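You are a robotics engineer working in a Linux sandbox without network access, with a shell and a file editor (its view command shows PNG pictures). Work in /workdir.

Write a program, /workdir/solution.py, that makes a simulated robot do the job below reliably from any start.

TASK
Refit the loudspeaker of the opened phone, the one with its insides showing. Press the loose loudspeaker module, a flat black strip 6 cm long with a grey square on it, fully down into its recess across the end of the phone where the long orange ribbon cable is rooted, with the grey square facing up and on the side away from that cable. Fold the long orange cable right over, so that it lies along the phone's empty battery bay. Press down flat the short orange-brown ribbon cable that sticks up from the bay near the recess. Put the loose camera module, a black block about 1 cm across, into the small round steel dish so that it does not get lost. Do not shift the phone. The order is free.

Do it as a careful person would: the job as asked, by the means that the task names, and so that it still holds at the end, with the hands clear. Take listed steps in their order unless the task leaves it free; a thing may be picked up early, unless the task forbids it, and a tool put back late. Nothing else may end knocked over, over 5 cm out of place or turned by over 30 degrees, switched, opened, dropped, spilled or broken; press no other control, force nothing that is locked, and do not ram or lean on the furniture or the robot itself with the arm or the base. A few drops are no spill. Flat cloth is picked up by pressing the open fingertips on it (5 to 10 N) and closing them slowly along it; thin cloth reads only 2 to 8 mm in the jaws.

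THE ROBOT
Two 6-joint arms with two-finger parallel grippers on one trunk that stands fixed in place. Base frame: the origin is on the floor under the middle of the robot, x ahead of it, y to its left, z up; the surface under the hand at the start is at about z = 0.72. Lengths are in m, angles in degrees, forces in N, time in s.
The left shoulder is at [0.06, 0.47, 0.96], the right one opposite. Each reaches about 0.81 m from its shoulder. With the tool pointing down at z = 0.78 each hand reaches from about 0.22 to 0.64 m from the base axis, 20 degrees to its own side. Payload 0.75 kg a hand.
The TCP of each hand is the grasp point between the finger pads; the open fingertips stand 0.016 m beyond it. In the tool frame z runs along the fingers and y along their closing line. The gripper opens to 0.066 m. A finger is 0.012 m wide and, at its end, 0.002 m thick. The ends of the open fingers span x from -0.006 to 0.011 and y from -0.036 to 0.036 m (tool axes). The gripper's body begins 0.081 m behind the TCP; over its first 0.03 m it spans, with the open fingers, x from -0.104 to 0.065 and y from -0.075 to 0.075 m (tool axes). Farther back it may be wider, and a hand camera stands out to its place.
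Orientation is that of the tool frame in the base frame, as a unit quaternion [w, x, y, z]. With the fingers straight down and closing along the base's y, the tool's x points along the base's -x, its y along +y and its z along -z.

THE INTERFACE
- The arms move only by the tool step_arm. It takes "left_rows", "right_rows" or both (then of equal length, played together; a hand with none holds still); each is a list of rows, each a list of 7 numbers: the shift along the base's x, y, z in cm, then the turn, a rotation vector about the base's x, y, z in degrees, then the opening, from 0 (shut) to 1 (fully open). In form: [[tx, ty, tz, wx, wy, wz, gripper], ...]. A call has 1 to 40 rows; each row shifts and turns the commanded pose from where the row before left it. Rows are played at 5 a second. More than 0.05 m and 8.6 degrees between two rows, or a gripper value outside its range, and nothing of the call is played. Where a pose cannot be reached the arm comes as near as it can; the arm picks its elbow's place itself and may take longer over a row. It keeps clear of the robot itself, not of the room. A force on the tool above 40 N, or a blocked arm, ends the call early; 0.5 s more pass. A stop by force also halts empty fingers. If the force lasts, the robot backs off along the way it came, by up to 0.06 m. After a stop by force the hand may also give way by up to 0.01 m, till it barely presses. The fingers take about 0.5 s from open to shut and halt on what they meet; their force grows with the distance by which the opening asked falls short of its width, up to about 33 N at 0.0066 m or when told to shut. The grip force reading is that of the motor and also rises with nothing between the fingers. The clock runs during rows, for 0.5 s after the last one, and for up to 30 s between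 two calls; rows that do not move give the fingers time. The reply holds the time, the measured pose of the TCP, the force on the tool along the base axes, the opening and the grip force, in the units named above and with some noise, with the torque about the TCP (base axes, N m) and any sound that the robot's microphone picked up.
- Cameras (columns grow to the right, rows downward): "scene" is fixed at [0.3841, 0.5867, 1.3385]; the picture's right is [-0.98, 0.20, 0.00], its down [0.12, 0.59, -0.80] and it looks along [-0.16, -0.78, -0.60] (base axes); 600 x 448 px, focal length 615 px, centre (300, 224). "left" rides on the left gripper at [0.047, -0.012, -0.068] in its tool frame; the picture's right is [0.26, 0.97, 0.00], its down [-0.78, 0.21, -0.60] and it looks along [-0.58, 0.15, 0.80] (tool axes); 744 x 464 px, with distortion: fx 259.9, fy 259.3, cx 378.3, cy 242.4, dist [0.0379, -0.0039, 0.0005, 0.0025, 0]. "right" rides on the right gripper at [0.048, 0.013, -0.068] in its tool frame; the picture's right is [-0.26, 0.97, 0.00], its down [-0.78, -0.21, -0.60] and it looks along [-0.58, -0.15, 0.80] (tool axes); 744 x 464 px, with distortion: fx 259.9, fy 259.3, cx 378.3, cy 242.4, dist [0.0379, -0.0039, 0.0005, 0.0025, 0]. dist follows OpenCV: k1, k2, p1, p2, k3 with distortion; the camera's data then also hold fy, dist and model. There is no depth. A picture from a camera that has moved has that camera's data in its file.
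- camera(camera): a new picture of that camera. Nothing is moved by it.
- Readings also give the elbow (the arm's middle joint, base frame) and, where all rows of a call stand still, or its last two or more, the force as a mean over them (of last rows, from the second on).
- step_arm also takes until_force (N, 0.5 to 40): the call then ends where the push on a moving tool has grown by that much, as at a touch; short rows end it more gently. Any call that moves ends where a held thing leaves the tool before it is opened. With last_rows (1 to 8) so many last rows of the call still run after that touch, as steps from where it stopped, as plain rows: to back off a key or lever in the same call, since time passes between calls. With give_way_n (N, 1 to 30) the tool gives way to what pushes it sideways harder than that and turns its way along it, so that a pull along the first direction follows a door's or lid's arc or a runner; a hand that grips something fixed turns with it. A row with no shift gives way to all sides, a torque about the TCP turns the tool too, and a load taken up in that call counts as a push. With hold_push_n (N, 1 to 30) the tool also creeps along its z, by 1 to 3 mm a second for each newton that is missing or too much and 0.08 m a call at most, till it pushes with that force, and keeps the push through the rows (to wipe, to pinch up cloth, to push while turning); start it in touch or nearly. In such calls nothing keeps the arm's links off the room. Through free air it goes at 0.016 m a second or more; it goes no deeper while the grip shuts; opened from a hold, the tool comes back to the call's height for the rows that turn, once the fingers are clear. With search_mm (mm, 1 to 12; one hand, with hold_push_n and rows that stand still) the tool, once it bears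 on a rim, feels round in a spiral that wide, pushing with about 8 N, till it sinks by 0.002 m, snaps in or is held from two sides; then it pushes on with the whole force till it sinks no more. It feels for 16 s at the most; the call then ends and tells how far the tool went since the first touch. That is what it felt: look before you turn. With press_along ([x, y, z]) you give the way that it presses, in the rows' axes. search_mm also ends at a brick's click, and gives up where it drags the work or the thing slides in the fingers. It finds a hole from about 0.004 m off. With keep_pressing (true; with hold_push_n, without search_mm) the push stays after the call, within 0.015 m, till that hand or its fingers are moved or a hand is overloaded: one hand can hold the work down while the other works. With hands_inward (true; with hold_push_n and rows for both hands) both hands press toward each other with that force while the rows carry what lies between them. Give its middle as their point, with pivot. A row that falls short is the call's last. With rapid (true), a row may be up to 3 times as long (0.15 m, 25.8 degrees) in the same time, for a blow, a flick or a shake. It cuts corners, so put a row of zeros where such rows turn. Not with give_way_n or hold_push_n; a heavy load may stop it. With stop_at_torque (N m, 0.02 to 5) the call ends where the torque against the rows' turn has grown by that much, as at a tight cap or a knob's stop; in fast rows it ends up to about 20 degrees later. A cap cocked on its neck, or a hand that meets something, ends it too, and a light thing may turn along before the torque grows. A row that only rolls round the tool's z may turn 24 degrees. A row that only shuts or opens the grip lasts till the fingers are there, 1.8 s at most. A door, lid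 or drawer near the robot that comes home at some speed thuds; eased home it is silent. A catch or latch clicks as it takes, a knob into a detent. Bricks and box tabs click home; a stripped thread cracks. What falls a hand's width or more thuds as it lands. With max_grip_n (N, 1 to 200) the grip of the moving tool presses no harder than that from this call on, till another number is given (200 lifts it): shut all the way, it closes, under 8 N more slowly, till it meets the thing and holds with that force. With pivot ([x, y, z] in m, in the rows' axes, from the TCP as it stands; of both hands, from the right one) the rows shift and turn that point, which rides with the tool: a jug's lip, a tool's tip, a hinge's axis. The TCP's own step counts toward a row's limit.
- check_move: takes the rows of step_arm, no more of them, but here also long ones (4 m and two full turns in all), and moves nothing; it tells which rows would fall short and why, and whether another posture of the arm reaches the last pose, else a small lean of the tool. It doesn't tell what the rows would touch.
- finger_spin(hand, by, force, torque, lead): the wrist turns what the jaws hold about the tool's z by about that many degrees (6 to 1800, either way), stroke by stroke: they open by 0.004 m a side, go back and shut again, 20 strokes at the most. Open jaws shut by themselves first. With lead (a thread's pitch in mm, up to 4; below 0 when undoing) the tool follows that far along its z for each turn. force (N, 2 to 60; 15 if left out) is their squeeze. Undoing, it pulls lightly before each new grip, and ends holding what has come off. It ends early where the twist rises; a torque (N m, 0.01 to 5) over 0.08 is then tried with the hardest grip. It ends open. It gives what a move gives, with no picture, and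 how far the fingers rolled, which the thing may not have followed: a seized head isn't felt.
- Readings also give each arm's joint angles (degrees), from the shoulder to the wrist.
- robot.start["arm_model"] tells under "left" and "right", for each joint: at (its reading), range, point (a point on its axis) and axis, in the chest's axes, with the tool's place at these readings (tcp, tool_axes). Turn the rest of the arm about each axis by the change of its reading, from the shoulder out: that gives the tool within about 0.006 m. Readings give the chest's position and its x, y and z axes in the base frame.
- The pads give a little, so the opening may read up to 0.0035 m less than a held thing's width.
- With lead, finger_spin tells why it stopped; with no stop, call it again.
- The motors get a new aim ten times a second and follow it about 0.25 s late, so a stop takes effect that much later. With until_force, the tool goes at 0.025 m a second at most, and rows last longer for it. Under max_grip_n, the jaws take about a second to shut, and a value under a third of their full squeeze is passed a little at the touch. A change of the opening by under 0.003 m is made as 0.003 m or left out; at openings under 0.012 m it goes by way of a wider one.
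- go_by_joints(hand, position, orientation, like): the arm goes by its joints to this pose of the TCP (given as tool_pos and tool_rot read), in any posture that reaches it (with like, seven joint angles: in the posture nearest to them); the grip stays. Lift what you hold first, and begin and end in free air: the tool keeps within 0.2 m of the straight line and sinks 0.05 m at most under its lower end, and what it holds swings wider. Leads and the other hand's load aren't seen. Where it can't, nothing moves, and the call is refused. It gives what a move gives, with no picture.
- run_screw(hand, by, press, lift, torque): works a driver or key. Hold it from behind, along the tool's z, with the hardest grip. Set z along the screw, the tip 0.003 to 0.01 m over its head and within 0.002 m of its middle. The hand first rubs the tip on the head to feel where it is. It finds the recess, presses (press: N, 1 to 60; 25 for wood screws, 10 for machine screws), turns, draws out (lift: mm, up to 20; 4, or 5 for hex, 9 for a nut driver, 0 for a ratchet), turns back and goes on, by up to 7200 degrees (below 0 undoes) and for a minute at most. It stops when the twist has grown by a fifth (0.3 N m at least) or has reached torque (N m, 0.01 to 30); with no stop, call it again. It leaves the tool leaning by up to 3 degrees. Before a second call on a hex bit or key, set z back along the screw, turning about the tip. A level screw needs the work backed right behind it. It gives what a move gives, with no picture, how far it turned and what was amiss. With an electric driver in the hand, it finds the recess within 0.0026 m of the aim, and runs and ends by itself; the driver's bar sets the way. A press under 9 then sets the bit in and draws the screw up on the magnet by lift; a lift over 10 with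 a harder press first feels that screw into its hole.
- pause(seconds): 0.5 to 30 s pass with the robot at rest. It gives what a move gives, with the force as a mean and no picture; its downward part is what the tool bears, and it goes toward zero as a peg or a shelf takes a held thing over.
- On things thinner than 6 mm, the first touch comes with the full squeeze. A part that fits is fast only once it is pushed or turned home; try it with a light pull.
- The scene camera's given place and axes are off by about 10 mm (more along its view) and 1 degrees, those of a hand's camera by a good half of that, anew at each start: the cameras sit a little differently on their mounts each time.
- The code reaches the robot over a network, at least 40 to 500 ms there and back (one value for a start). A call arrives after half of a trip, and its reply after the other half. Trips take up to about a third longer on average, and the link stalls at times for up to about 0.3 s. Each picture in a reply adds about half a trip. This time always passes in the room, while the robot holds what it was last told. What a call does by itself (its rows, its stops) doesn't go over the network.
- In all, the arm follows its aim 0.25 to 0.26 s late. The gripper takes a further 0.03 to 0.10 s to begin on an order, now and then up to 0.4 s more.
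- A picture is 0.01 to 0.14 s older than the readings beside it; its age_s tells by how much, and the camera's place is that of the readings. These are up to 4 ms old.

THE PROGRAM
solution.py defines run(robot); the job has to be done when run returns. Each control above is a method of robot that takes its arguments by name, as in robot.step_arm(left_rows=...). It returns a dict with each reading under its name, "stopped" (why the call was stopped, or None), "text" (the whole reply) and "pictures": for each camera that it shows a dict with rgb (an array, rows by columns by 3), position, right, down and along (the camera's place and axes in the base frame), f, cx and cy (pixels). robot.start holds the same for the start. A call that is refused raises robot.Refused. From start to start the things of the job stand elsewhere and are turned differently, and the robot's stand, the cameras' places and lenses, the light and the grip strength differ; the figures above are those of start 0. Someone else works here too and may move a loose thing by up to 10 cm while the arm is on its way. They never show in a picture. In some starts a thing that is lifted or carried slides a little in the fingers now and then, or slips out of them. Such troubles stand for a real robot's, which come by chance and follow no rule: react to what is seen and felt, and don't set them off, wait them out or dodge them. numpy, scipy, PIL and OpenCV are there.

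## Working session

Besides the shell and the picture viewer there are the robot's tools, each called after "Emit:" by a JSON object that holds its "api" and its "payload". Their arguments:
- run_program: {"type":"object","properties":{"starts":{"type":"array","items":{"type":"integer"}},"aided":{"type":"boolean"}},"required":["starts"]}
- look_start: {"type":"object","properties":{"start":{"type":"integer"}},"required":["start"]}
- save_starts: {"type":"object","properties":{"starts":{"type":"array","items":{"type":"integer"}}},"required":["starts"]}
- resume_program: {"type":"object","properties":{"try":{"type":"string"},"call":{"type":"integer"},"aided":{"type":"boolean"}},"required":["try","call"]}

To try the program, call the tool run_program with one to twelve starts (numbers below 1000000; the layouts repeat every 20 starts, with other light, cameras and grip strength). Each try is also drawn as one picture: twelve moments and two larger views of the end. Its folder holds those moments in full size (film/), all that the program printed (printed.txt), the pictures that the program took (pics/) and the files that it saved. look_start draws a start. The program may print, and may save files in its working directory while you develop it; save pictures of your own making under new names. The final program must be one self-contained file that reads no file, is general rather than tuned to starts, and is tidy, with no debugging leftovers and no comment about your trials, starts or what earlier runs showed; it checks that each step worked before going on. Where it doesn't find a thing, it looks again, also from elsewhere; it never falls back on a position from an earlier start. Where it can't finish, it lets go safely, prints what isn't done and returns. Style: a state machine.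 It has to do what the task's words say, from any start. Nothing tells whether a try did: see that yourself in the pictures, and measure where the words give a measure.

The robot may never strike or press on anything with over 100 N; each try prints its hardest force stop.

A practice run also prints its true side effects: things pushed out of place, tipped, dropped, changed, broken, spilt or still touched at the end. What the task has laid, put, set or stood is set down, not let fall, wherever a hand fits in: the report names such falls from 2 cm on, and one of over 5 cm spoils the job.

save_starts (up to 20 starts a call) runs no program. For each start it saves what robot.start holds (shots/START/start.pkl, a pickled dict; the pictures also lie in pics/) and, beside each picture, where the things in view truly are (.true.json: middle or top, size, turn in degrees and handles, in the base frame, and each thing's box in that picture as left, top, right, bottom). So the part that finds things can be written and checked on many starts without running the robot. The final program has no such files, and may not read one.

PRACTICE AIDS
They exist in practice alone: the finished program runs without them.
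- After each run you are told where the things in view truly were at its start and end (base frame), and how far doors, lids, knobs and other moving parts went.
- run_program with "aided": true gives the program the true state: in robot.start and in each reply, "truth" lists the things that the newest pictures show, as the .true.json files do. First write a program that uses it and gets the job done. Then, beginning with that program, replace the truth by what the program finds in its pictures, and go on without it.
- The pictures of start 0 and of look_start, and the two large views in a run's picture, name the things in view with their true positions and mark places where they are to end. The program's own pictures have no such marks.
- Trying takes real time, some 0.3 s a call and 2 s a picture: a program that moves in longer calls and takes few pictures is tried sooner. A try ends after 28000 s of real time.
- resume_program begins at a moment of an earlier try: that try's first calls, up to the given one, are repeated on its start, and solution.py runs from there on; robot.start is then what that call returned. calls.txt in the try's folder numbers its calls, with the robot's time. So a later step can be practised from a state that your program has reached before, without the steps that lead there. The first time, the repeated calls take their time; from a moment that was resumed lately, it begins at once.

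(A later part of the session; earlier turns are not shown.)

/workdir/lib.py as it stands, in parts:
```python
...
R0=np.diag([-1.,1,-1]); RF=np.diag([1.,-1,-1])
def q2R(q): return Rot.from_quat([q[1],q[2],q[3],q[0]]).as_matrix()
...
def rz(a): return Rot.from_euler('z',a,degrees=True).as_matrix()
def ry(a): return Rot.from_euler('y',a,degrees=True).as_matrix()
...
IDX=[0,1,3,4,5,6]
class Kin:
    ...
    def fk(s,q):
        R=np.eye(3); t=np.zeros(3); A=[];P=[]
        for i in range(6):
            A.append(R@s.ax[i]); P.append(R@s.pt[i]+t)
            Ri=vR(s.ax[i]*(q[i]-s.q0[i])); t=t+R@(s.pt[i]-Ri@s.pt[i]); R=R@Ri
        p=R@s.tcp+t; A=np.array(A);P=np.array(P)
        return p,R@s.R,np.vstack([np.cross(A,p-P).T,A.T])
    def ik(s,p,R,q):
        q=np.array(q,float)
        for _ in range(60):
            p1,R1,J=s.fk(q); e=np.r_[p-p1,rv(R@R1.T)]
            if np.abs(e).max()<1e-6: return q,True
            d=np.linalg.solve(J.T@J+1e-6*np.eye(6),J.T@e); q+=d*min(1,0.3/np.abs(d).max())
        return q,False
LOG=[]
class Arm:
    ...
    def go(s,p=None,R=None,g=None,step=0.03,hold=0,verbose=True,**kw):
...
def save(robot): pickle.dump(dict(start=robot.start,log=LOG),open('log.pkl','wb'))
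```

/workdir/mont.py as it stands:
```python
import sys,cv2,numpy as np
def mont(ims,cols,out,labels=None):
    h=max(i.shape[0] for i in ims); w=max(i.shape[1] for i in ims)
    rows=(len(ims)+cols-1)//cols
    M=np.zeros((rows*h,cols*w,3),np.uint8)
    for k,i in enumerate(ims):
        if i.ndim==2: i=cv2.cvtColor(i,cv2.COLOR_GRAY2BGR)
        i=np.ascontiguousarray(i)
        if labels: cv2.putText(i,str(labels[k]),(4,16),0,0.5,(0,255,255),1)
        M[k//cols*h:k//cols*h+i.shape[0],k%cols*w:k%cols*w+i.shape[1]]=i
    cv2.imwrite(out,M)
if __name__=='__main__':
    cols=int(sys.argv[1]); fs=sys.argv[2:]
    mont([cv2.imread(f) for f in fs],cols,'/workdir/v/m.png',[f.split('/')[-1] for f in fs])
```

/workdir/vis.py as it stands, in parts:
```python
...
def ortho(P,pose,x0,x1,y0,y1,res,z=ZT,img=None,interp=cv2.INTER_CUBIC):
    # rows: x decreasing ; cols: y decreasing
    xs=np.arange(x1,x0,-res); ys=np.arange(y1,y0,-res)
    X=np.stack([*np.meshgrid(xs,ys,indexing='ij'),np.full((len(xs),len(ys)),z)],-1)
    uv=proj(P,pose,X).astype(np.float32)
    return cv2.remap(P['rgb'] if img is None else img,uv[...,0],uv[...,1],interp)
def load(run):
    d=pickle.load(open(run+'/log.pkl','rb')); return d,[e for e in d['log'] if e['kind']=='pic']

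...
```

View /workdir/v/m.png

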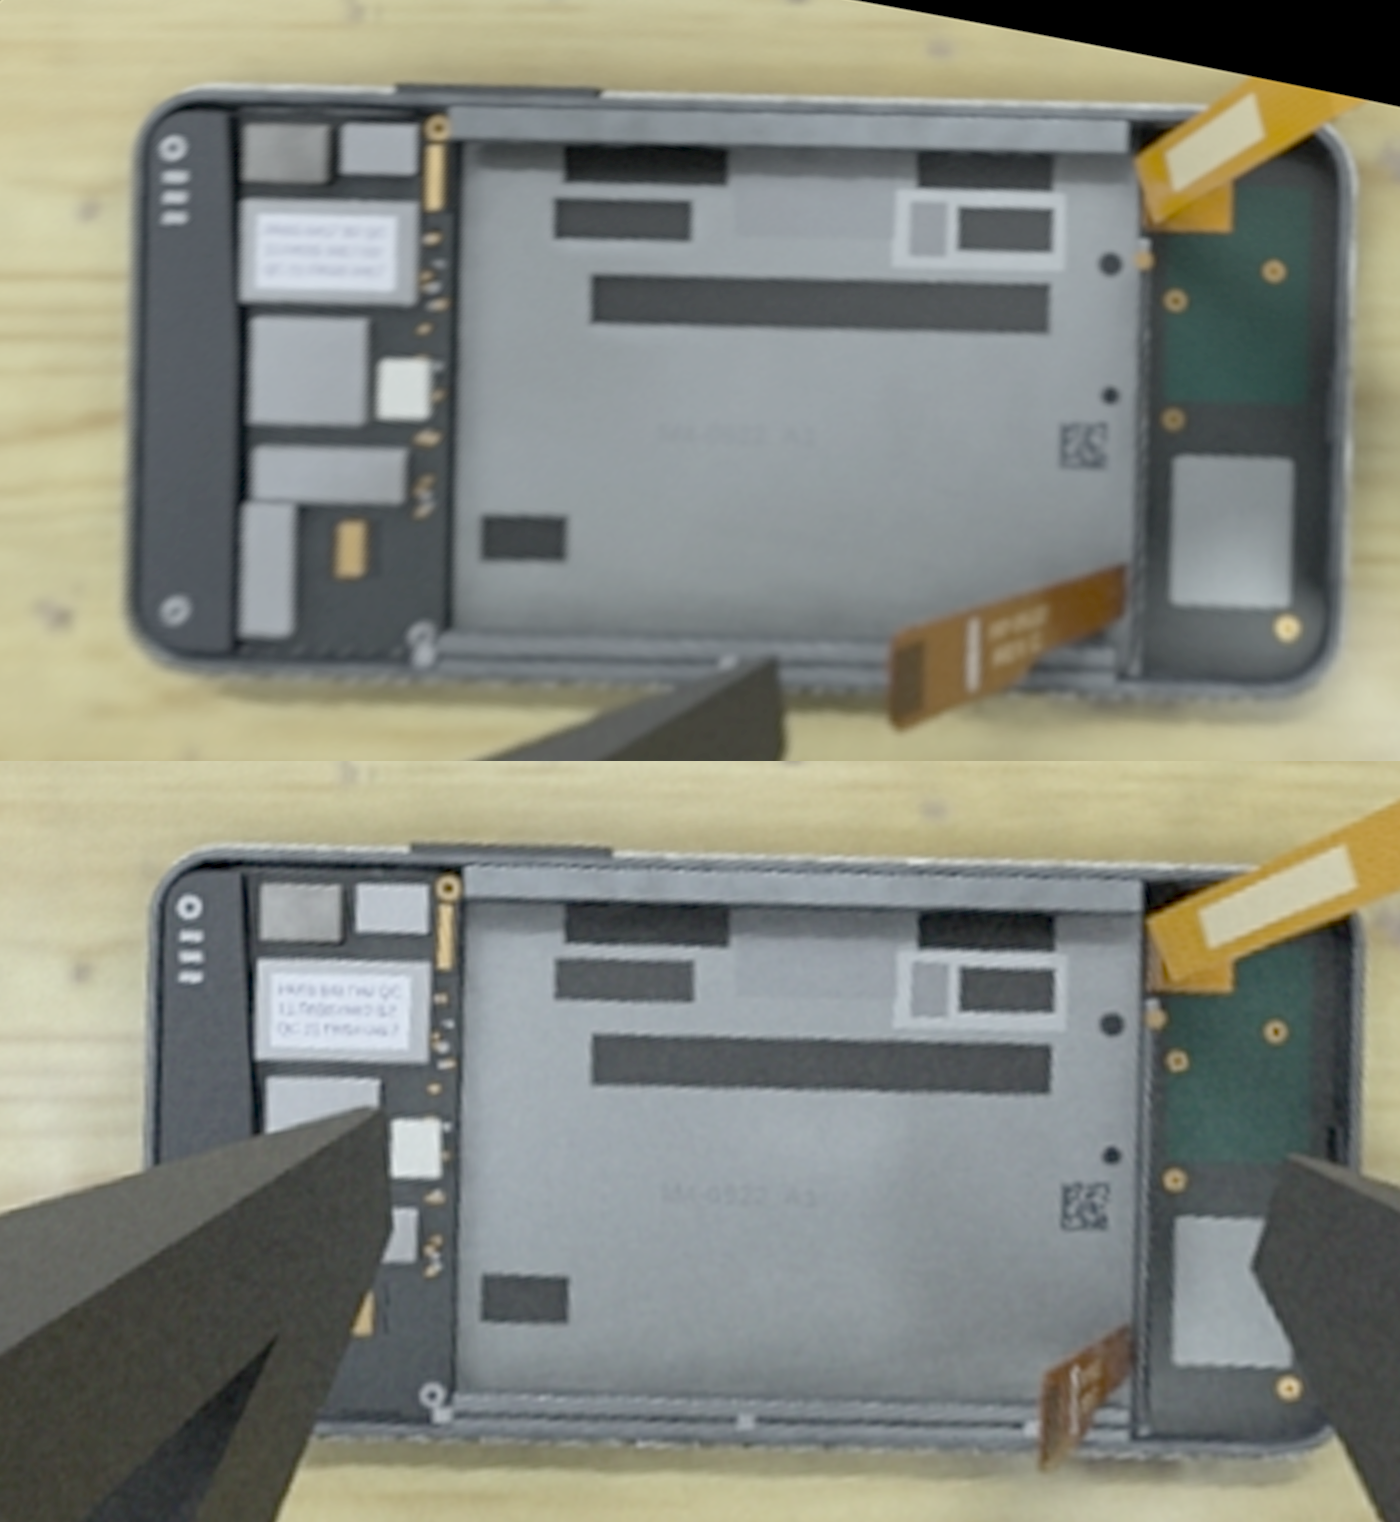

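```bash
cd /workdir; cat > g2.py <<'E'
from vis import *
from mont import mont
d,Ps=load('runs/003_start7')
Ps=[e for e in Ps if e['cam']!='scene' and not str(e['tag']).startswith('g')]
poses=pickle.load(open('ba1.pkl','rb'))
ims=[]
for i in range(3,9):
    o=ortho(Ps[i]['pic'],poses[i],0.28,0.40,-0.08,0.13,0.0004,z=0.722)[...,::-1].copy()
    cv2.drawMarker(o,(int((0.13+0.028)/0.0004),int((0.40-0.342)/0.0004)),(0,0,255),0,15)
    ims.append(o); print(i,Ps[i]['rep']['right_tool_pos'])
mont(ims,3,'v/m.png',range(3,9))
E
python3 g2.py
```

```text
3 [0.332, 0.029, 0.8072]
4 [0.3425, 0.0655, 0.7702]
5 [0.3278, 0.0124, 0.7625]
6 [0.325, -0.0168, 0.7735]
7 [0.3143, -0.0262, 0.7679]
8 [0.3079, -0.0373, 0.7498]
```

View /workdir/v/m.png

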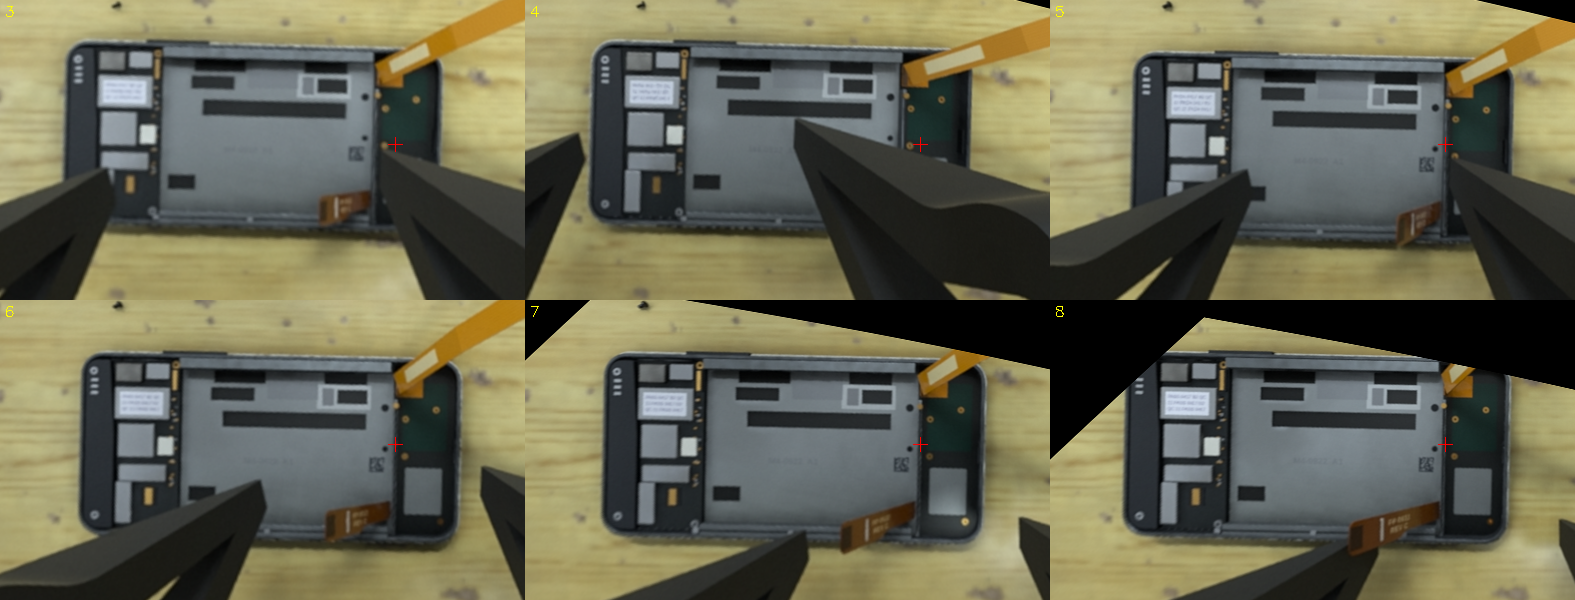

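```bash
cd /workdir; cat > id0.py <<'E'
from lib import *
import sys
d=pickle.load(open(sys.argv[1]+'/log.pkl','rb'))
for side in ('right','left'):
    k=Kin(d['start'],side); qp=k.q0; qc=k.q0
    for e in d['log']:
        if e['kind']!='move' or e['side']!=side: continue
        r=e['rep']; qm=np.radians(r[side+'_joint angles'])[IDX]
        qc,ok=k.ik(e['p'],e['R'],qm)
        qr,_=k.ik(np.array(r[side+'_tool_pos']),q2R(r[side+'_tool_rot']),qm)
        J=k.fk(qm)[2]; tau=J.T@np.r_[r[side+'_ft_force'],r[side+'_ft_torque']]
        f=lambda a,n=1: ' '.join(f'{x:6.{n}f}' for x in a)
        print(side[0],f(np.degrees(qm-qp)),'|',f(np.degrees(qr-qc),2),'|',f(np.degrees(qr-qm),1),'|',f(tau,2))
        qp=qm
E
python3 id0.py runs/003_start7
```

```text
r   -4.2   15.4   -5.0    0.0  -10.8   -4.3 |   0.15  -1.02   0.94  -0.24   0.33   0.08 |    0.1    0.0   -0.1   -0.1    0.1    0.0 |   0.30   2.37   6.21   0.07   4.19   0.04
r   -0.5    0.8   -1.1    1.1    1.0  -90.3 |  -0.49  -0.21  -0.16   1.09   1.36  -0.30 |   -0.1    0.0   -0.1    0.1    0.1   -0.0 |   0.13   1.33   5.01   0.12   3.50   0.06
r    0.5    1.2   -2.0   -1.2    2.0  -88.1 |   0.00   1.03  -2.15  -0.12   3.32   0.63 |   -0.1    0.0   -0.0    0.0   -0.0    0.0 |  -0.67   0.38   3.18  -0.15   2.73   0.03
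r   14.3    2.3    6.9  -24.7  -19.7   23.2 |  -0.04   0.27  -1.70   1.04   2.75  -1.36 |   -0.0   -0.1    0.1   -0.0   -0.1    0.1 |  -0.10  -3.40  -3.03  -0.56  -0.73   0.01
r    3.7   12.1  -17.5    0.6    6.8    0.9 |  -0.19   0.46  -1.14   0.75   2.55  -1.24 |    0.0   -0.0    0.1   -0.0    0.0    0.1 |  -2.56   2.23   6.37   0.15   4.78  -0.05
r    1.8    1.2    4.6   -1.2   -5.0    4.8 |  -0.34   0.30  -1.97   1.25   2.78  -1.71 |    0.0   -0.0    0.2   -0.0   -0.1   -0.0 |   0.07  -3.87  -3.03  -0.52  -0.73   0.03
r    2.0    0.3    3.3   -1.0   -2.3    3.6 |  -0.39   0.19  -2.18   1.51   2.99  -2.07 |   -0.0   -0.1    0.1    0.0   -0.2   -0.0 |  -0.00  -3.51  -2.91  -0.48  -0.75   0.04
r    0.3   13.5  -19.6    1.2    6.0   -2.8 |  -0.47   0.94  -2.23   1.00   2.92  -1.64 |    0.0   -0.1    0.3   -0.0   -0.1    0.1 |  -2.82   2.67   6.59   0.14   5.57  -0.01
r   -0.5  -10.7   23.5   -2.4   -9.9    5.0 |  -0.19   2.72  -2.15   1.60   3.02  -1.74 |   -0.0   -0.1    0.0    0.0    0.0    0.1 |   1.35  -0.07  -5.88  -0.38  -4.48   0.11
r   -1.0   -6.3   10.4   -1.3   -4.1    1.0 |   0.10   2.43  -1.62   1.80   2.81  -2.04 |    0.0   -0.0   -0.1    0.1    0.1    0.0 |   2.11   0.42  -5.34  -0.18  -3.96   0.03
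r   -4.6    0.0   -2.1   18.8    3.5  -16.1 |   0.08   1.88  -1.19   0.93   2.67  -1.06 |   -0.0   -0.0   -0.0   -0.0   -0.0    0.0 |   0.18   3.34   3.87   0.41   1.43  -0.02
r    0.1   -0.1    4.4   -0.8   -4.5    1.7 |  -0.31   1.66  -1.15   0.94   2.50  -1.06 |    0.0   -0.1    0.1    0.0   -0.1    0.0 |  -0.10  -0.46  -4.51  -0.25  -2.83   0.02
r    0.0   -6.3   -7.7    1.5   14.9   -3.3 |   0.16   2.97  -1.51   0.40   2.84  -0.34 |   -0.0    0.0   -0.1   -0.1    0.1    0.1 |   0.13   4.13   2.58   0.21   0.08  -0.01
r   -6.0   11.4  -20.9  -17.9   -2.3   -0.4 |   0.13   0.64  -1.38   1.34   3.06  -1.75 |   -0.0   -0.0    0.1   -0.0   -0.1   -0.1 |  -2.39   1.99   6.11   0.48   5.22   0.04
r   -0.1    2.6    2.1   -1.4   -5.0    2.8 |   0.01  -0.02  -1.06   1.30   2.47  -1.68 |   -0.1   -0.1    0.2   -0.1   -0.1    0.1 |   0.58  -4.14  -3.07  -0.46  -0.82   0.01
r   -0.1    0.2    0.1    0.0    0.0    0.3 |  -0.03   0.37  -1.37   1.41   2.71  -1.57 |    0.0    0.1   -0.2   -0.0    0.2   -0.1 |  -0.01  -1.20   1.19   0.15   1.64  -0.01
r    0.0    0.1    0.0    0.0    0.0   -0.1 |  -0.09   0.37  -1.25   1.39   2.59  -1.57 |   -0.0   -0.0   -0.1   -0.0    0.0   -0.0 |  -0.39  -0.80   1.38  -0.02   1.68  -0.02
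r    0.0    0.0    0.0   -0.3   -0.2    0.3 |  -0.08   0.38  -1.14   1.10   2.44  -1.25 |   -0.0   -0.0    0.0   -0.0    0.1    0.0 |  -0.04  -1.38  -0.61  -0.26   0.05  -0.05
r   -0.1    0.0    0.1    0.0    0.0    0.0 |  -0.08   0.44  -1.11   1.04   2.44  -1.32 |    0.1    0.0   -0.0   -0.1    0.1   -0.1 |  -0.03  -2.20  -1.13  -0.34  -0.03  -0.01
r    0.0    0.1   -0.1    0.0    0.2    0.0 |  -0.10   0.51  -1.21   1.12   2.62  -1.30 |    0.0    0.0   -0.0   -0.0    0.1   -0.0 |  -1.77   0.46   2.98  -0.03   2.49  -0.03
r    0.0    0.0    0.0    0.0    0.2    0.0 |  -0.13   0.41  -1.01   1.21   2.59  -1.23 |    0.0   -0.1    0.2    0.1   -0.2    0.0 |  -1.81   0.55   3.12  -0.02   2.57  -0.01
r   -7.1  -33.5   39.0   10.6   -2.9  -11.2 |   0.52   2.67  -2.05   0.22   2.46  -0.34 |   -0.0   -0.0    0.0   -0.0   -0.0    0.0 |   1.29   0.38  -4.71  -0.19  -3.64  -0.04
r  -22.0  -25.9   17.7   17.7   19.1  -30.8 |   0.72   2.01  -2.33  -0.69   2.49   0.44 |   -0.1   -0.1    0.0    0.1   -0.1   -0.1 |   0.29  -0.23  -4.48   0.05  -3.04  -0.01
l  -24.9  -28.1   32.7    0.1   -5.1  -24.7 |   0.08   0.61  -1.01   0.27   0.65   0.03 |   -0.0   -0.1    0.1    0.1   -0.0   -0.0 |   0.14  -0.05  -4.09   0.03  -2.66   0.00
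l   15.7   32.7  -28.3    0.1   -5.0   15.7 |  -0.01  -0.53   0.24   0.18  -0.03  -0.06 |    0.1    0.0   -0.0   -0.1    0.0    0.1 |  -0.18   1.17   5.28  -0.00   3.23  -0.00
l   -0.3    0.6   -0.9    0.8    1.7  -90.1 |  -0.37   0.00  -0.63   1.16   1.58  -0.37 |    0.0   -0.1   -0.0    0.0   -0.0   -0.1 |  -0.34   1.42   5.38  -0.06   3.22   0.06
l    0.4    0.9   -1.6   -1.3    1.6  -88.4 |   0.06   1.00  -2.26  -0.12   3.29   0.34 |    0.0    0.0   -0.0    0.0   -0.0    0.0 |   0.54  -1.26  -0.61   0.14   0.36   0.02
l   18.3    9.8   -4.8  -24.4  -14.5   27.3 |  -0.23   0.78  -1.78   1.31   3.20  -1.68 |    0.0    0.1   -0.1   -0.0    0.0    0.0 |  -1.81   1.25   5.19   0.35   3.85  -0.03
l    3.1    2.5    6.9   -3.2   -7.9    8.4 |  -0.24   0.22  -2.19   1.86   3.17  -2.17 |    0.0    0.1   -0.1   -0.0    0.1    0.0 |   0.25  -3.28  -2.80  -0.43  -0.54   0.03
l    3.2    4.7   -1.5   -1.0   -0.8    4.4 |  -0.14  -0.04  -0.85   2.01   2.86  -2.06 |    0.0    0.0   -0.1    0.1    0.0    0.0 |  -2.02   0.43   4.35   0.25   3.33   0.00
l  -14.6   -0.3  -13.4    5.7    6.4  -21.6 |   0.15   0.84  -1.48   0.86   2.92  -1.05 |   -0.1   -0.0   -0.0    0.0   -0.0   -0.1 |  -1.67   2.15   5.53   0.30   3.54   0.01
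l   -1.8    7.3   -2.4   -0.8   -5.1    0.3 |   0.11   0.44  -1.43   1.29   3.42  -1.54 |    0.0    0.1   -0.2    0.1    0.2    0.0 |  -1.54   0.98   5.07   0.38   4.05   0.07
l   -0.1    3.3   -0.2   -1.0   -2.9    1.6 |   0.06   0.48  -1.61   1.35   3.27  -1.82 |    0.1   -0.0   -0.0   -0.1   -0.0    0.0 |  -0.70   0.31   3.81   0.39   3.16   0.05
l    6.5   -1.7    7.4   -2.5   -1.0    9.0 |  -0.09   2.32  -1.42   1.73   2.90  -1.85 |   -0.0    0.0   -0.1    0.1    0.0    0.0 |   1.33   0.30  -5.07  -0.31  -3.79   0.03
l   -4.5  -22.4   13.1    3.4    5.7   -9.2 |   0.05   2.52  -2.35   1.00   2.90  -1.24 |   -0.0   -0.0   -0.0   -0.0    0.1    0.1 |   1.63   0.17  -4.82  -0.24  -3.79   0.01
```

```bash
cd /workdir; cat > solution.py <<'E'
import sys; sys.path.insert(0,'/workdir')
from lib import *
def run(robot):
    L=Arm(robot,'left'); A=Arm(robot,'right')
    L.go([0.33,0.33,1.0],R0)
    A.go([0.40,-0.1,0.95],R0)
    for a in (90,179): A.go(None,rz(a)@R0)
    A.go([0.45,-0.05,0.85],ry(-20)@RF)
    for i in range(6): A.go(verbose=False,hold=2)
    q0,_=A.k.ik(A.p,A.R,A.q())
    for j,amp in enumerate((1.0,3.0,2.0,1.5,1.5,1.5)):
        seq=np.r_[np.arange(1,7),np.arange(5,-7,-1),np.arange(-5,7),np.arange(5,-1,-1)]/6*amp
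        for a in seq:
            q=q0.copy(); q[j]+=np.radians(a); p,R,_=A.k.fk(q); A.go(p,R,verbose=False); LOG[-1]['id']=(j,a)
    save(robot)
E
```

```text
(no output)
```

Emit:
{"api": "run_program", "payload": {"starts": [2]}}

```text
start 2: the program ran to its end; ended at 297 s after 227 calls; force stops 0; side effects: none; picture: runs/004_start2/film.png
truly, at the start (base frame, m): old loudspeaker module middle [0.537, 0.1, 0.722], turned -90.0 degrees; phone speaker seat top [0.392, 0.022, 0.722], turned -92.0 degrees; wide orange flat cable middle [0.425, 0.025, 0.742], turned to 60.0 degrees (shut 0.0, open 180.0); short brown flat cable middle [0.371, 0.048, 0.738], turned to 52.0 degrees (shut 0.0, open 100.0); front camera module middle [0.556, 0.136, 0.722], turned 135.0 degrees; steel screw dish middle [0.544, -0.03, 0.728], turned 0.0 degrees; wide cable plug middle [0.439, -0.012, 0.791], turned to -11.0 degrees (shut -25.0, open 1.0); wide cable middle middle [0.432, 0.008, 0.768], turned to -7.1 degrees (shut -25.0, open 1.0); old phone battery middle [0.458, -0.066, 0.722], turned -136.0 degrees; old phone battery pull tab middle [0.486, -0.094, 0.722], turned to -9.0 degrees (shut -9.0, open 180.0); old phone battery lead middle [0.48, -0.015, 0.723], turned to -0.1 degrees (shut -10.0, open 170.0); opened phone middle [0.396, 0.083, 0.724], turned -92.0 degrees; brackets drawer middle [0.599, -0.283, 0.788], slid to 0.0 (shut 0.0, open 0.105); new phone battery lead middle [0.617, -0.151, 0.723], turned to -0.1 degrees (shut -10.0, open 170.0); fine tweezer leaf middle [0.385, 0.218, 0.724], turned to 8.2 degrees (shut 0.0, open 8.0); fine tweezers middle [0.393, 0.225, 0.724], turned 1.0 degrees
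truly, at the end (base frame, m): old loudspeaker module middle [0.537, 0.1, 0.722], turned -90.0 degrees; phone speaker seat top [0.392, 0.022, 0.722], turned -92.0 degrees; wide orange flat cable middle [0.425, 0.025, 0.742], turned to 60.0 degrees (shut 0.0, open 180.0); short brown flat cable middle [0.371, 0.048, 0.738], turned to 52.0 degrees (shut 0.0, open 100.0); front camera module middle [0.556, 0.136, 0.722], turned 135.0 degrees; steel screw dish middle [0.544, -0.03, 0.728], turned 0.0 degrees; wide cable plug middle [0.439, -0.012, 0.791], turned to -11.0 degrees (shut -25.0, open 1.0); wide cable middle middle [0.432, 0.008, 0.768], turned to -7.1 degrees (shut -25.0, open 1.0); old phone battery middle [0.458, -0.066, 0.722], turned -136.0 degrees; old phone battery pull tab middle [0.486, -0.094, 0.722], turned to -9.0 degrees (shut -9.0, open 180.0); old phone battery lead middle [0.48, -0.015, 0.723], turned to -0.1 degrees (shut -10.0, open 170.0); opened phone middle [0.396, 0.083, 0.724], turned -92.0 degrees; small steel bracket middle [0.492, 0.12, 0.72], turned -90.0 degrees; new phone battery lead middle [0.617, -0.151, 0.723], turned to -0.1 degrees (shut -10.0, open 170.0); new phone battery middle [0.668, -0.13, 0.722], turned 0.0 degrees; brackets drawer middle [0.599, -0.283, 0.788], slid to 0.0 (shut 0.0, open 0.105)
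truly, parts that move: wide orange flat cable turns from 0 (shut) to 180 (open) degrees: 60 at the start, 60 to 60 on the way, 60 at the end; short brown flat cable turns from 0 (shut) to 100 (open) degrees: 52 at the start, 52 to 52 on the way, 52 at the end; wide cable plug turns from -25 (shut) to 1 (open) degrees: -11 at the start, -11 to -11 on the way, -11 at the end; wide cable middle turns from -25 (shut) to 1 (open) degrees: -7.1 at the start, -7.1 to -7.1 on the way, -7.1 at the end; old phone battery pull tab turns from -9 (shut) to 180 (open) degrees: -9 at the start, -9 to -9 on the way, -9 at the end; old phone battery lead turns from -10 (shut) to 170 (open) degrees: -0.1 at the start, -0.1 to -0.1 on the way, -0.1 at the end; brackets drawer slides from 0 (shut) to 105 (open) mm: 0 at the start, 0 to 0 on the way, 0 at the end; new phone battery lead turns from -10 (shut) to 170 (open) degrees: -0.1 at the start, -0.1 to -0.1 on the way, -0.1 at the end
left cmd [0.33 0.33 1.  ] err mm [ 0.3 -2.  -1.5] deg [0.46 1.03 0.  ] F [11.8, -8.0, 3.4]  
right cmd [ 0.4  -0.1   0.95] err mm [ 0.8 -0.2 -3.8] deg [-0.46  0.46  0.11] F [11.4, 10.8, 3.0]  
right cmd [ 0.4  -0.1   0.95] err mm [-1.1  0.3  3.6] deg [ 0.08  1.7  -0.32] F [-4.8, -4.6, -0.5]  
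right cmd [ 0.4  -0.1   0.95] err mm [ 1.5 -0.5  5.8] deg [-1.59  1.27 -0.49] F [-0.9, -0.8, 3.0]  
right cmd [ 0.45 -0.05  0.85] err mm [-0.7 -2.4  6.5] deg [-1.58  2.05 -0.28] F [-11.4, -15.5, 2.5]
```

```bash
cd /workdir; python3 -c "import matplotlib; print(matplotlib.__version__)"; cat > plot.py <<'E'
import numpy as np,cv2
COL=[(200,0,0),(0,0,220),(0,150,0),(150,0,150),(0,140,200),(90,90,90),(200,150,0)]
def plot(series,title='',w=520,h=340,equal=False):
    im=np.full((h,w,3),255,np.uint8)
    X=np.concatenate([np.asarray(s[0],float) for s in series]); Y=np.concatenate([np.asarray(s[1],float) for s in series])
    x0,x1,y0,y1=X.min(),X.max()+1e-9,Y.min(),Y.max()+1e-9
    f=lambda x,y:(int(45+(x-x0)/(x1-x0)*(w-55)),int(h-22-(y-y0)/(y1-y0)*(h-45)))
    def ticks(a,b):
        s=10**np.floor(np.log10((b-a)/4)); s*=[k for k in (1,2,5,10) if (b-a)/(s*k)<9][0]; return np.arange(np.ceil(a/s)*s,b,s)
    for t in ticks(x0,x1): cv2.line(im,f(t,y0),f(t,y1),(220,)*3); cv2.putText(im,f'{t:.4g}' if abs(t)>1e-9 else '0',(f(t,y0)[0]-10,h-6),0,.38,(0,0,0))
    for t in ticks(y0,y1): cv2.line(im,f(x0,t),f(x1,t),(220,)*3); cv2.putText(im,f'{t:.4g}' if abs(t)>1e-9 else '0',(2,f(x0,t)[1]+4),0,.38,(0,0,0))
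    for k,s in enumerate(series):
        p=[f(a,b) for a,b in zip(s[0],s[1])]
        for i,a in enumerate(p):
            cv2.circle(im,a,2,COL[k%7],-1)
            if i and len(s)==2: cv2.line(im,p[i-1],a,COL[k%7],1,16)
    cv2.putText(im,title,(50,14),0,.45,(0,0,0)); return im
E
cat > id1.py <<'E'
from lib import *
from plot import plot
from mont import mont
d=pickle.load(open('runs/004_start2/log.pkl','rb')); side='right'
k=Kin(d['start'],side); ims=[]
for e in d['log'][4:11]: print(e['rep']['time_s'],e['rep']['right_tool_pos'],e['rep']['right_joint angles'],e['rep']['right_ft_force'])
for j in range(6):
    E=[e for e in d['log'] if e.get('id',(9,))[0]==j]
    a=[e['id'][1] for e in E]; Q=[];Qm=[];F=[]
    for e in E:
        r=e['rep']; qm=np.radians(r[side+'_joint angles'])[IDX]; qc,ok=k.ik(e['p'],e['R'],qm)
        qr,_=k.ik(np.array(r[side+'_tool_pos']),q2R(r[side+'_tool_rot']),qm); qc[j]-=np.radians(e['id'][1])
        Q.append(np.degrees(qr-qc)); Qm.append(np.degrees(qm-qc))
    Q=np.array(Q);Qm=np.array(Qm)
    ims.append(plot([(a,Q[:,j]),(a,Qm[:,j])],f'joint {j}'))
    if j in(1,2): ims.append(plot([(range(len(a)),Qm[:,i]) for i in range(6)],f'all, {j}'))
mont(ims,3,'v/m.png')
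E
python3 id1.py
```

```text
12.7 [0.4493, -0.0524, 0.8565] [52.3, 43.4, 0.0, 64.2, -17.0, 63.5, -121.4] [-11.4, -15.5, 2.5]
14.3 [0.4495, -0.052, 0.8567] [52.4, 43.4, 0.0, 64.1, -17.4, 63.5, -121.0] [-7.8, -10.1, 3.3]
16.0 [0.4495, -0.0518, 0.8568] [52.4, 43.5, 0.0, 64.1, -17.4, 63.5, -121.0] [-6.2, -9.0, 3.6]
17.7 [0.4495, -0.0517, 0.8566] [52.4, 43.5, 0.0, 64.1, -17.4, 63.5, -121.0] [-5.5, -9.1, 2.5]
19.3 [0.4495, -0.0515, 0.8565] [52.4, 43.5, 0.0, 64.1, -17.4, 63.5, -121.0] [-6.0, -7.4, 3.0]
21.0 [0.4495, -0.0514, 0.8563] [52.4, 43.6, 0.0, 64.0, -17.4, 63.5, -121.0] [-4.1, -7.0, 3.2]
22.6 [0.4494, -0.0512, 0.856] [52.4, 43.6, 0.0, 64.0, -17.4, 63.4, -121.0] [-4.6, -6.5, 3.4]Traceback (most recent call last):
  File "<string>", line 1, in <module>
    import matplotlib; print(matplotlib.__version__)
    ^^^^^^^^^^^^^^^^^
ModuleNotFoundError: No module named 'matplotlib'
```

View /workdir/v/m.png

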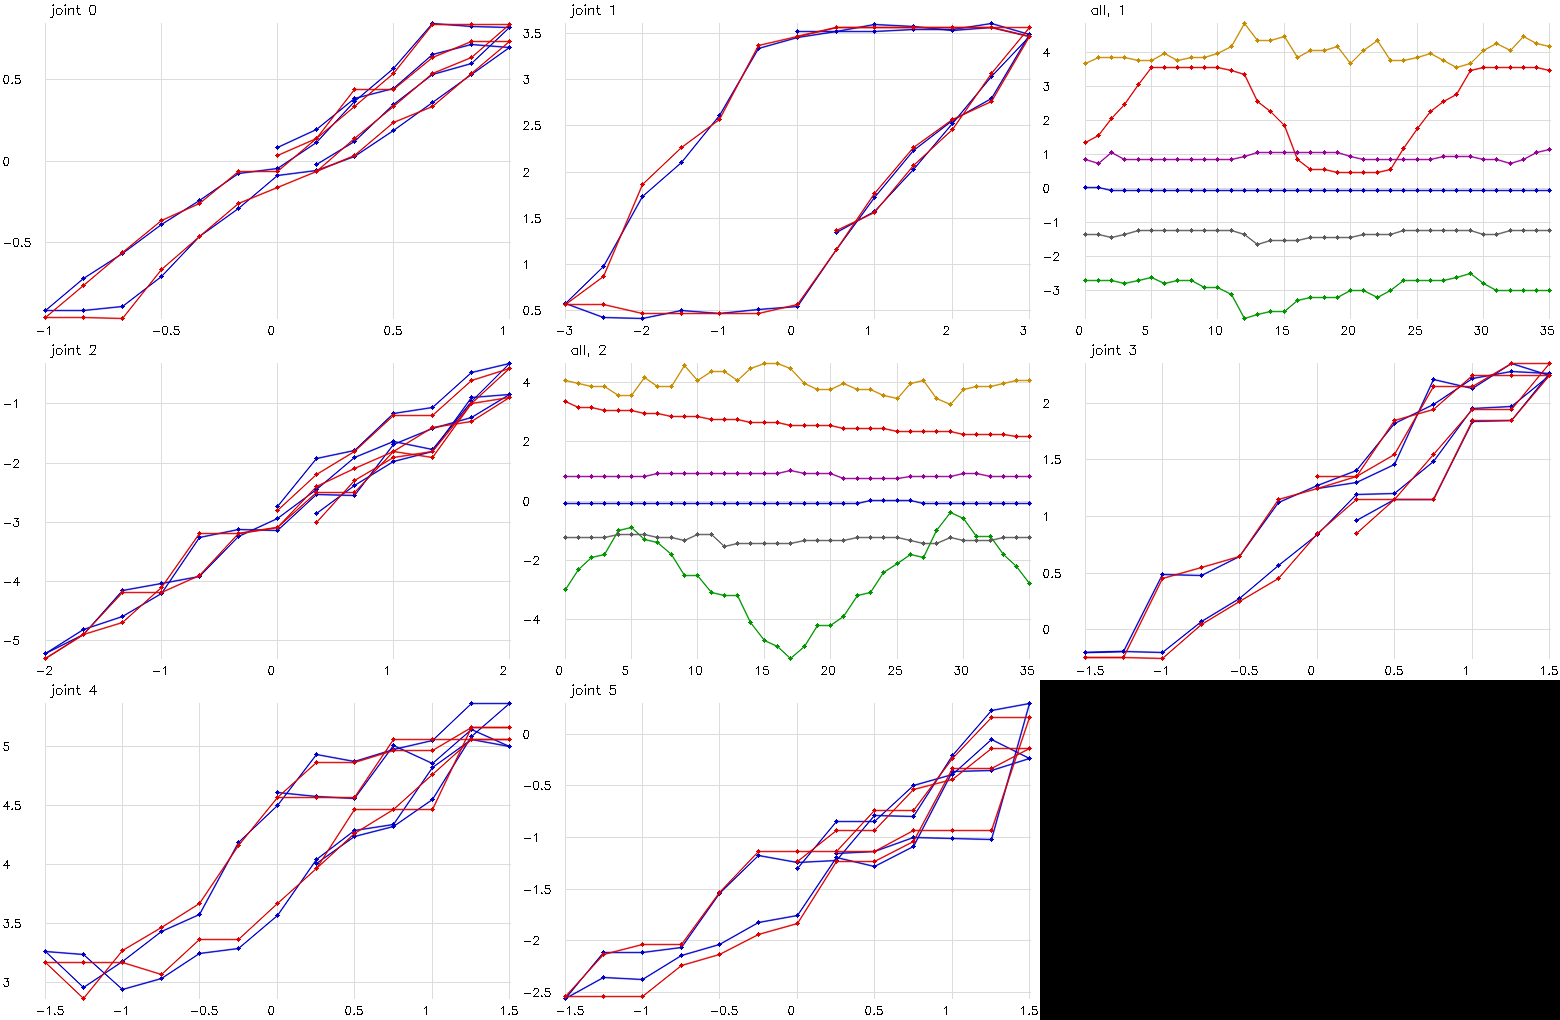

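```bash
cd /workdir; cat > solution.py <<'E'
import sys; sys.path.insert(0,'/workdir')
from lib import *
def run(robot):
    L=Arm(robot,'left'); A=Arm(robot,'right')
    L.go([0.33,0.33,1.0],R0)
    A.go([0.40,-0.1,0.95],R0)
    for a in (90,179): A.go(None,rz(a)@R0)
    A.go([0.34,-0.12,0.85],ry(-20)@RF)
    A.go([0.34,-0.12,0.80],ry(-20)@RF)
    for i in range(3): A.go(verbose=False,hold=2)
    p0=A.p.copy()
    for j,amp in enumerate((0.004,0.004,0.004)):
        seq=np.r_[np.arange(1,11),np.arange(9,-11,-1),np.arange(-9,11)]/10*amp
        if j==2: seq=-np.arange(1,31)*0.0005
        if j<2: seq=np.r_[seq,0]
        for a in seq:
            p=p0.copy(); p[j]+=a; A.go(p,verbose=False); LOG[-1]['id']=(j,a*1000)
    for i in range(10):
        A.go(verbose=False); LOG[-1]['id']=(3,i)
    for i in range(10):
        A.last=robot.pause(seconds=0.7); LOG.append(dict(kind='move',side='right',p=A.p,R=A.R,g=A.g,rep=A.last,id=(3,10+i)))
    save(robot)
E
cat > id2.py <<'E'
from lib import *
from plot import plot
from mont import mont
import sys
d=pickle.load(open(sys.argv[1]+'/log.pkl','rb')); side='right'
k=Kin(d['start'],side); ims=[]
for j in range(4):
    E=[e for e in d['log'] if e.get('id',(9,))[0]==j]
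    a=np.array([e['id'][1] for e in E]); P=np.array([e['rep']['right_tool_pos'] for e in E])*1000; P-=P[0]
    Q=np.array([e['rep']['right_joint angles'] for e in E])[:,IDX]; Q-=Q[0]
    n=range(len(a))
    ims.append(plot([(n,P[:,0]),(n,P[:,1]),(n,P[:,2]),(n,(a-a[0])*(j<3))],f'axis {j}: x blue y red z green cmd purple'))
    ims.append(plot([(n,Q[:,i]) for i in range(6)],'joints'))
    F=np.array([e['rep']['right_ft_force'] for e in E]); ims.append(plot([(n,F[:,i]) for i in range(3)],'F'))
mont(ims,3,'v/m.png')
E
```

```text
(no output)
```

Emit:
{"api": "run_program", "payload": {"starts": [1]}}

```text
start 1: the program ran to its end; ended at 140 s after 161 calls; force stops 0; side effects: none; picture: runs/005_start1/film.png
truly, at the start (base frame, m): old loudspeaker module middle [0.487, 0.05, 0.722], turned -90.0 degrees; phone speaker seat top [0.342, -0.028, 0.722], turned -92.0 degrees; wide orange flat cable middle [0.375, -0.025, 0.742], turned to 60.0 degrees (shut 0.0, open 180.0); short brown flat cable middle [0.321, -0.002, 0.738], turned to 52.0 degrees (shut 0.0, open 100.0); front camera module middle [0.427, 0.03, 0.722], turned -126.0 degrees; steel screw dish middle [0.546, -0.02, 0.728], turned 23.0 degrees; wide cable plug middle [0.389, -0.062, 0.791], turned to -11.0 degrees (shut -25.0, open 1.0); wide cable middle middle [0.382, -0.042, 0.768], turned to -7.1 degrees (shut -25.0, open 1.0); old phone battery middle [0.408, -0.116, 0.722], turned -136.0 degrees; old phone battery pull tab middle [0.436, -0.144, 0.722], turned to -9.0 degrees (shut -9.0, open 180.0); old phone battery lead middle [0.43, -0.065, 0.723], turned to -0.1 degrees (shut -10.0, open 170.0); fine tweezer leaf middle [0.335, 0.168, 0.724], turned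 to 8.2 degrees (shut 0.0, open 8.0); fine tweezers middle [0.343, 0.175, 0.724], turned 1.0 degrees; opened phone middle [0.346, 0.033, 0.724], turned -92.0 degrees; new phone battery lead middle [0.567, -0.201, 0.723], turned to -0.1 degrees (shut -10.0, open 170.0); precision screwdriver middle [0.389, 0.194, 0.726], turned -37.0 degrees
truly, at the end (base frame, m): old loudspeaker module middle [0.487, 0.05, 0.722], turned -90.0 degrees; phone speaker seat top [0.342, -0.028, 0.722], turned -92.0 degrees; wide orange flat cable middle [0.375, -0.025, 0.742], turned to 60.0 degrees (shut 0.0, open 180.0); short brown flat cable middle [0.321, -0.002, 0.738], turned to 52.0 degrees (shut 0.0, open 100.0); front camera module middle [0.427, 0.03, 0.722], turned -126.0 degrees; steel screw dish middle [0.546, -0.02, 0.728], turned 23.0 degrees; wide cable plug middle [0.389, -0.062, 0.791], turned to -11.0 degrees (shut -25.0, open 1.0); wide cable middle middle [0.382, -0.042, 0.768], turned to -7.1 degrees (shut -25.0, open 1.0); old phone battery middle [0.408, -0.116, 0.722], turned -136.0 degrees; old phone battery pull tab middle [0.436, -0.144, 0.722], turned to -9.0 degrees (shut -9.0, open 180.0); old phone battery lead middle [0.43, -0.065, 0.723], turned to -0.1 degrees (shut -10.0, open 170.0); opened phone middle [0.346, 0.033, 0.724], turned -92.0 degrees; small steel bracket middle [0.442, 0.07, 0.72], turned -90.0 degrees; tiny black screw middle [0.4, 0.089, 0.721], turned -157.0 degrees; new phone battery lead middle [0.567, -0.201, 0.723], turned to -0.1 degrees (shut -10.0, open 170.0); old blue toothbrush middle [0.347, 0.304, 0.727], turned -90.0 degrees
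truly, parts that move: wide orange flat cable turns from 0 (shut) to 180 (open) degrees: 60 at the start, 60 to 60 on the way, 60 at the end; short brown flat cable turns from 0 (shut) to 100 (open) degrees: 52 at the start, 52 to 52 on the way, 52 at the end; wide cable plug turns from -25 (shut) to 1 (open) degrees: -11 at the start, -11 to -11 on the way, -11 at the end; wide cable middle turns from -25 (shut) to 1 (open) degrees: -7.1 at the start, -7.1 to -7.1 on the way, -7.1 at the end; old phone battery pull tab turns from -9 (shut) to 180 (open) degrees: -9 at the start, -9 to -9 on the way, -9 at the end; old phone battery lead turns from -10 (shut) to 170 (open) degrees: -0.1 at the start, -0.1 to -0.1 on the way, -0.1 at the end; fine tweezer leaf turns from 0 (shut) to 8 (open) degrees: 8.2 at the start, 8.2 to 8.2 on the way, 8.2 at the end; new phone battery lead turns from -10 (shut) to 170 (open) degrees: -0.1 at the start, -0.1 to -0.1 on the way, -0.1 at the end
left cmd [0.33 0.33 1.  ] err mm [-0.4 -1.6  1.3] deg [ 0.23  0.69 -0.11] F [12.2, -5.8, 4.5]  
right cmd [ 0.4  -0.1   0.95] err mm [-1.5 -2.8  3.4] deg [ 0.23 -0.34  0.  ] F [-12.0, -13.6, -3.9]  
right cmd [ 0.4  -0.1   0.95] err mm [-0.9 -0.3  3.2] deg [ 0.24  1.38 -0.32] F [-13.2, -14.6, -3.6]  
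right cmd [ 0.4  -0.1   0.95] err mm [ 0.5 -0.9  3.7] deg [-1.59  1.5  -0.37] F [-7.9, -8.0, -1.4]  
right cmd [ 0.34 -0.12  0.85] err mm [-1.2 -3.4 -5.8] deg [-2.71  2.85 -0.48] F [8.6, 12.7, -4.6]  
right cmd [ 0.34 -0.12  0.8 ] err mm [ 1.1 -0.7  8.3] deg [-1.05  1.24 -0.65] F [2.6, 1.9, 4.5]
```

```bash
cd /workdir; python3 id2.py runs/005_start1
```

```text
(no output)
```

View /workdir/v/m.png

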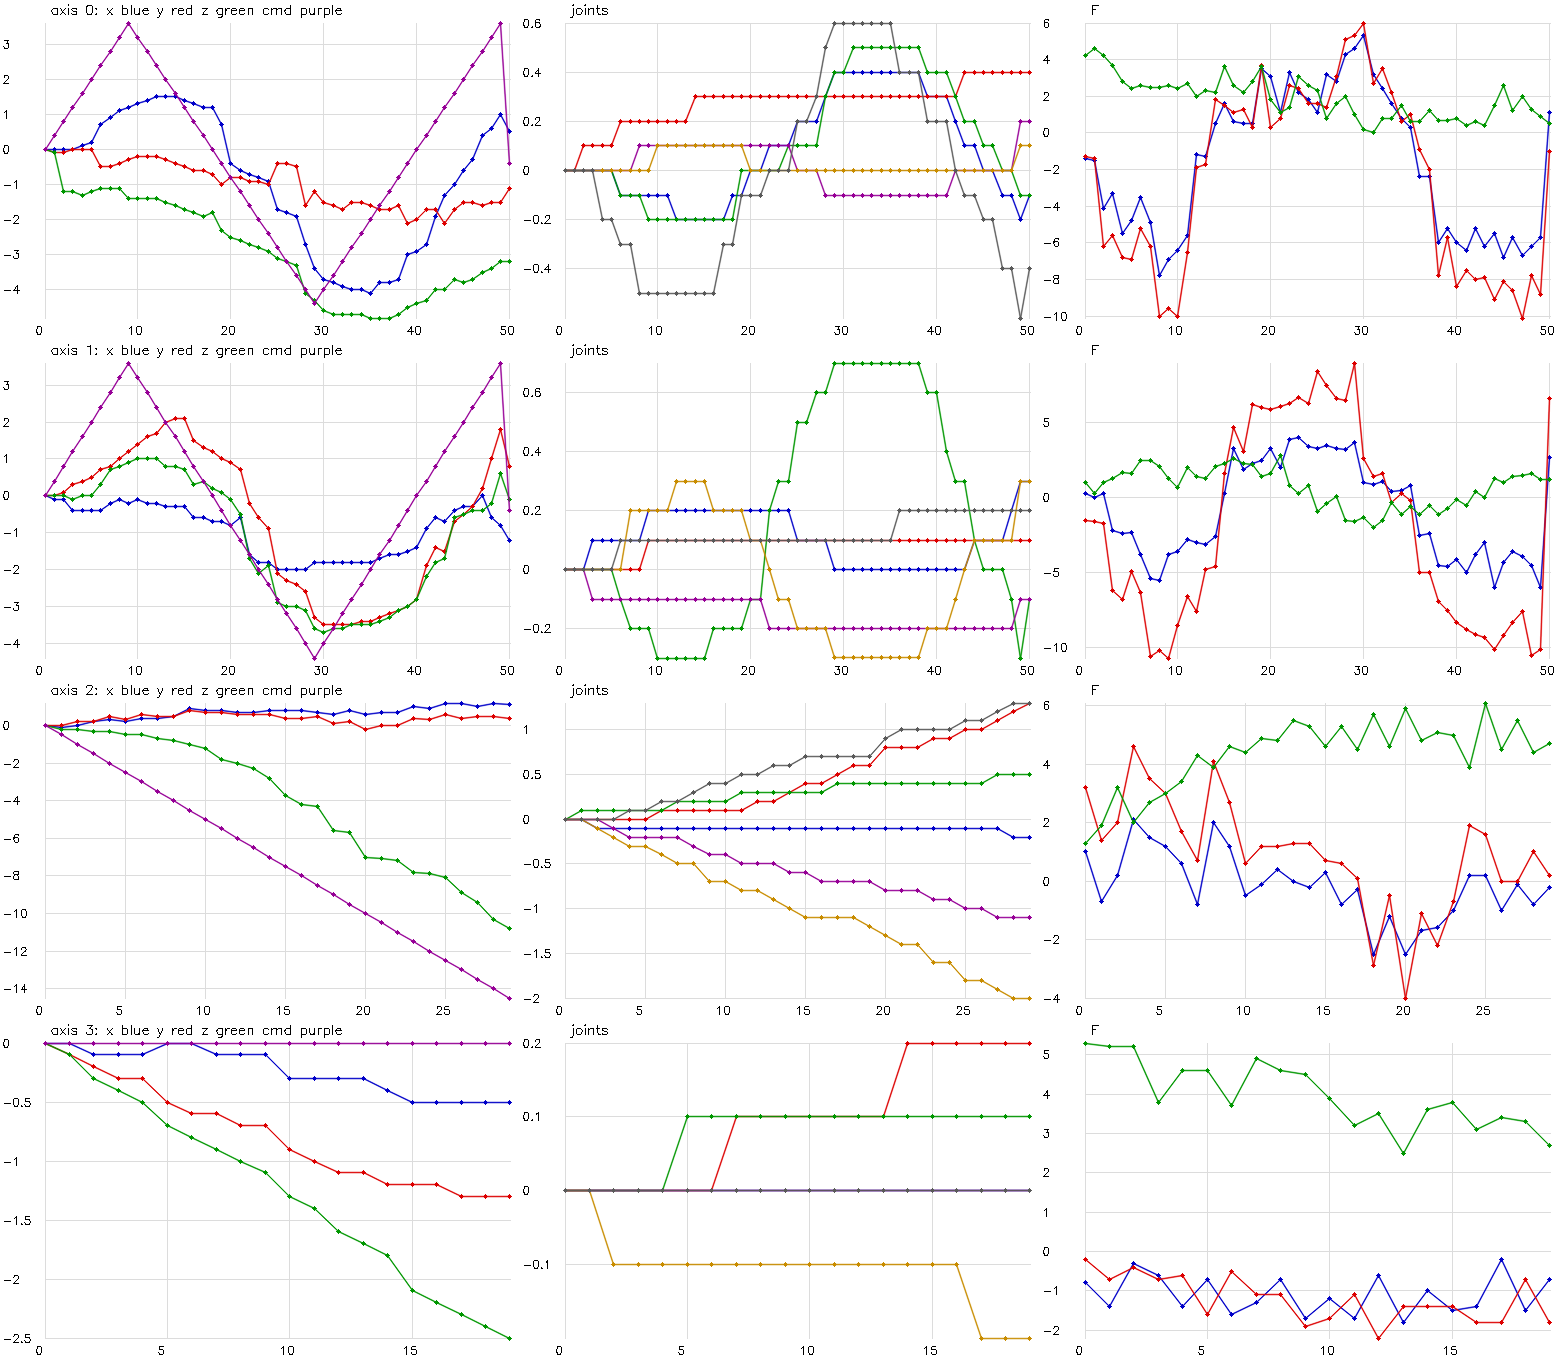

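```bash
cd /workdir
python3 - <<'E'
from vis import *
from mont import mont
d,Ps=load('runs/003_start7')
ims=[]
def crop(im,c,r=40,s=5):
    return cv2.resize((255*(im[c[1]-r//2:c[1]+r*3//2,c[0]-r:c[0]+r,::-1]/255.)**0.5).astype(np.uint8),None,fx=s,fy=s,interpolation=cv2.INTER_CUBIC)
im=Ps[23]['pic']['rgb']; ims+=[crop(im,(270,175)),crop(im,(490,228))]
im=Ps[9]['pic']['rgb']; ims+=[crop(im,(305,215)),crop(im,(480,172))]
for f,cs in (('shots/4/pics/000_left.png',[(280,175),(475,228)]),('runs/002_start1/pics/003_right.png',[(280,195),(495,135)])):
    im=cv2.imread(f)[...,::-1]; ims+=[crop(im,c) for c in cs]
ims+=[crop(Ps[i]['pic']['rgb'],(385,192)) for i in (16,17)]
ims+=[crop(cv2.imread('runs/002_start1/pics/015_right.png')[...,::-1],(378,168))]
mont(ims,4,'v/m.png')
E
```

```text
(no output)
```

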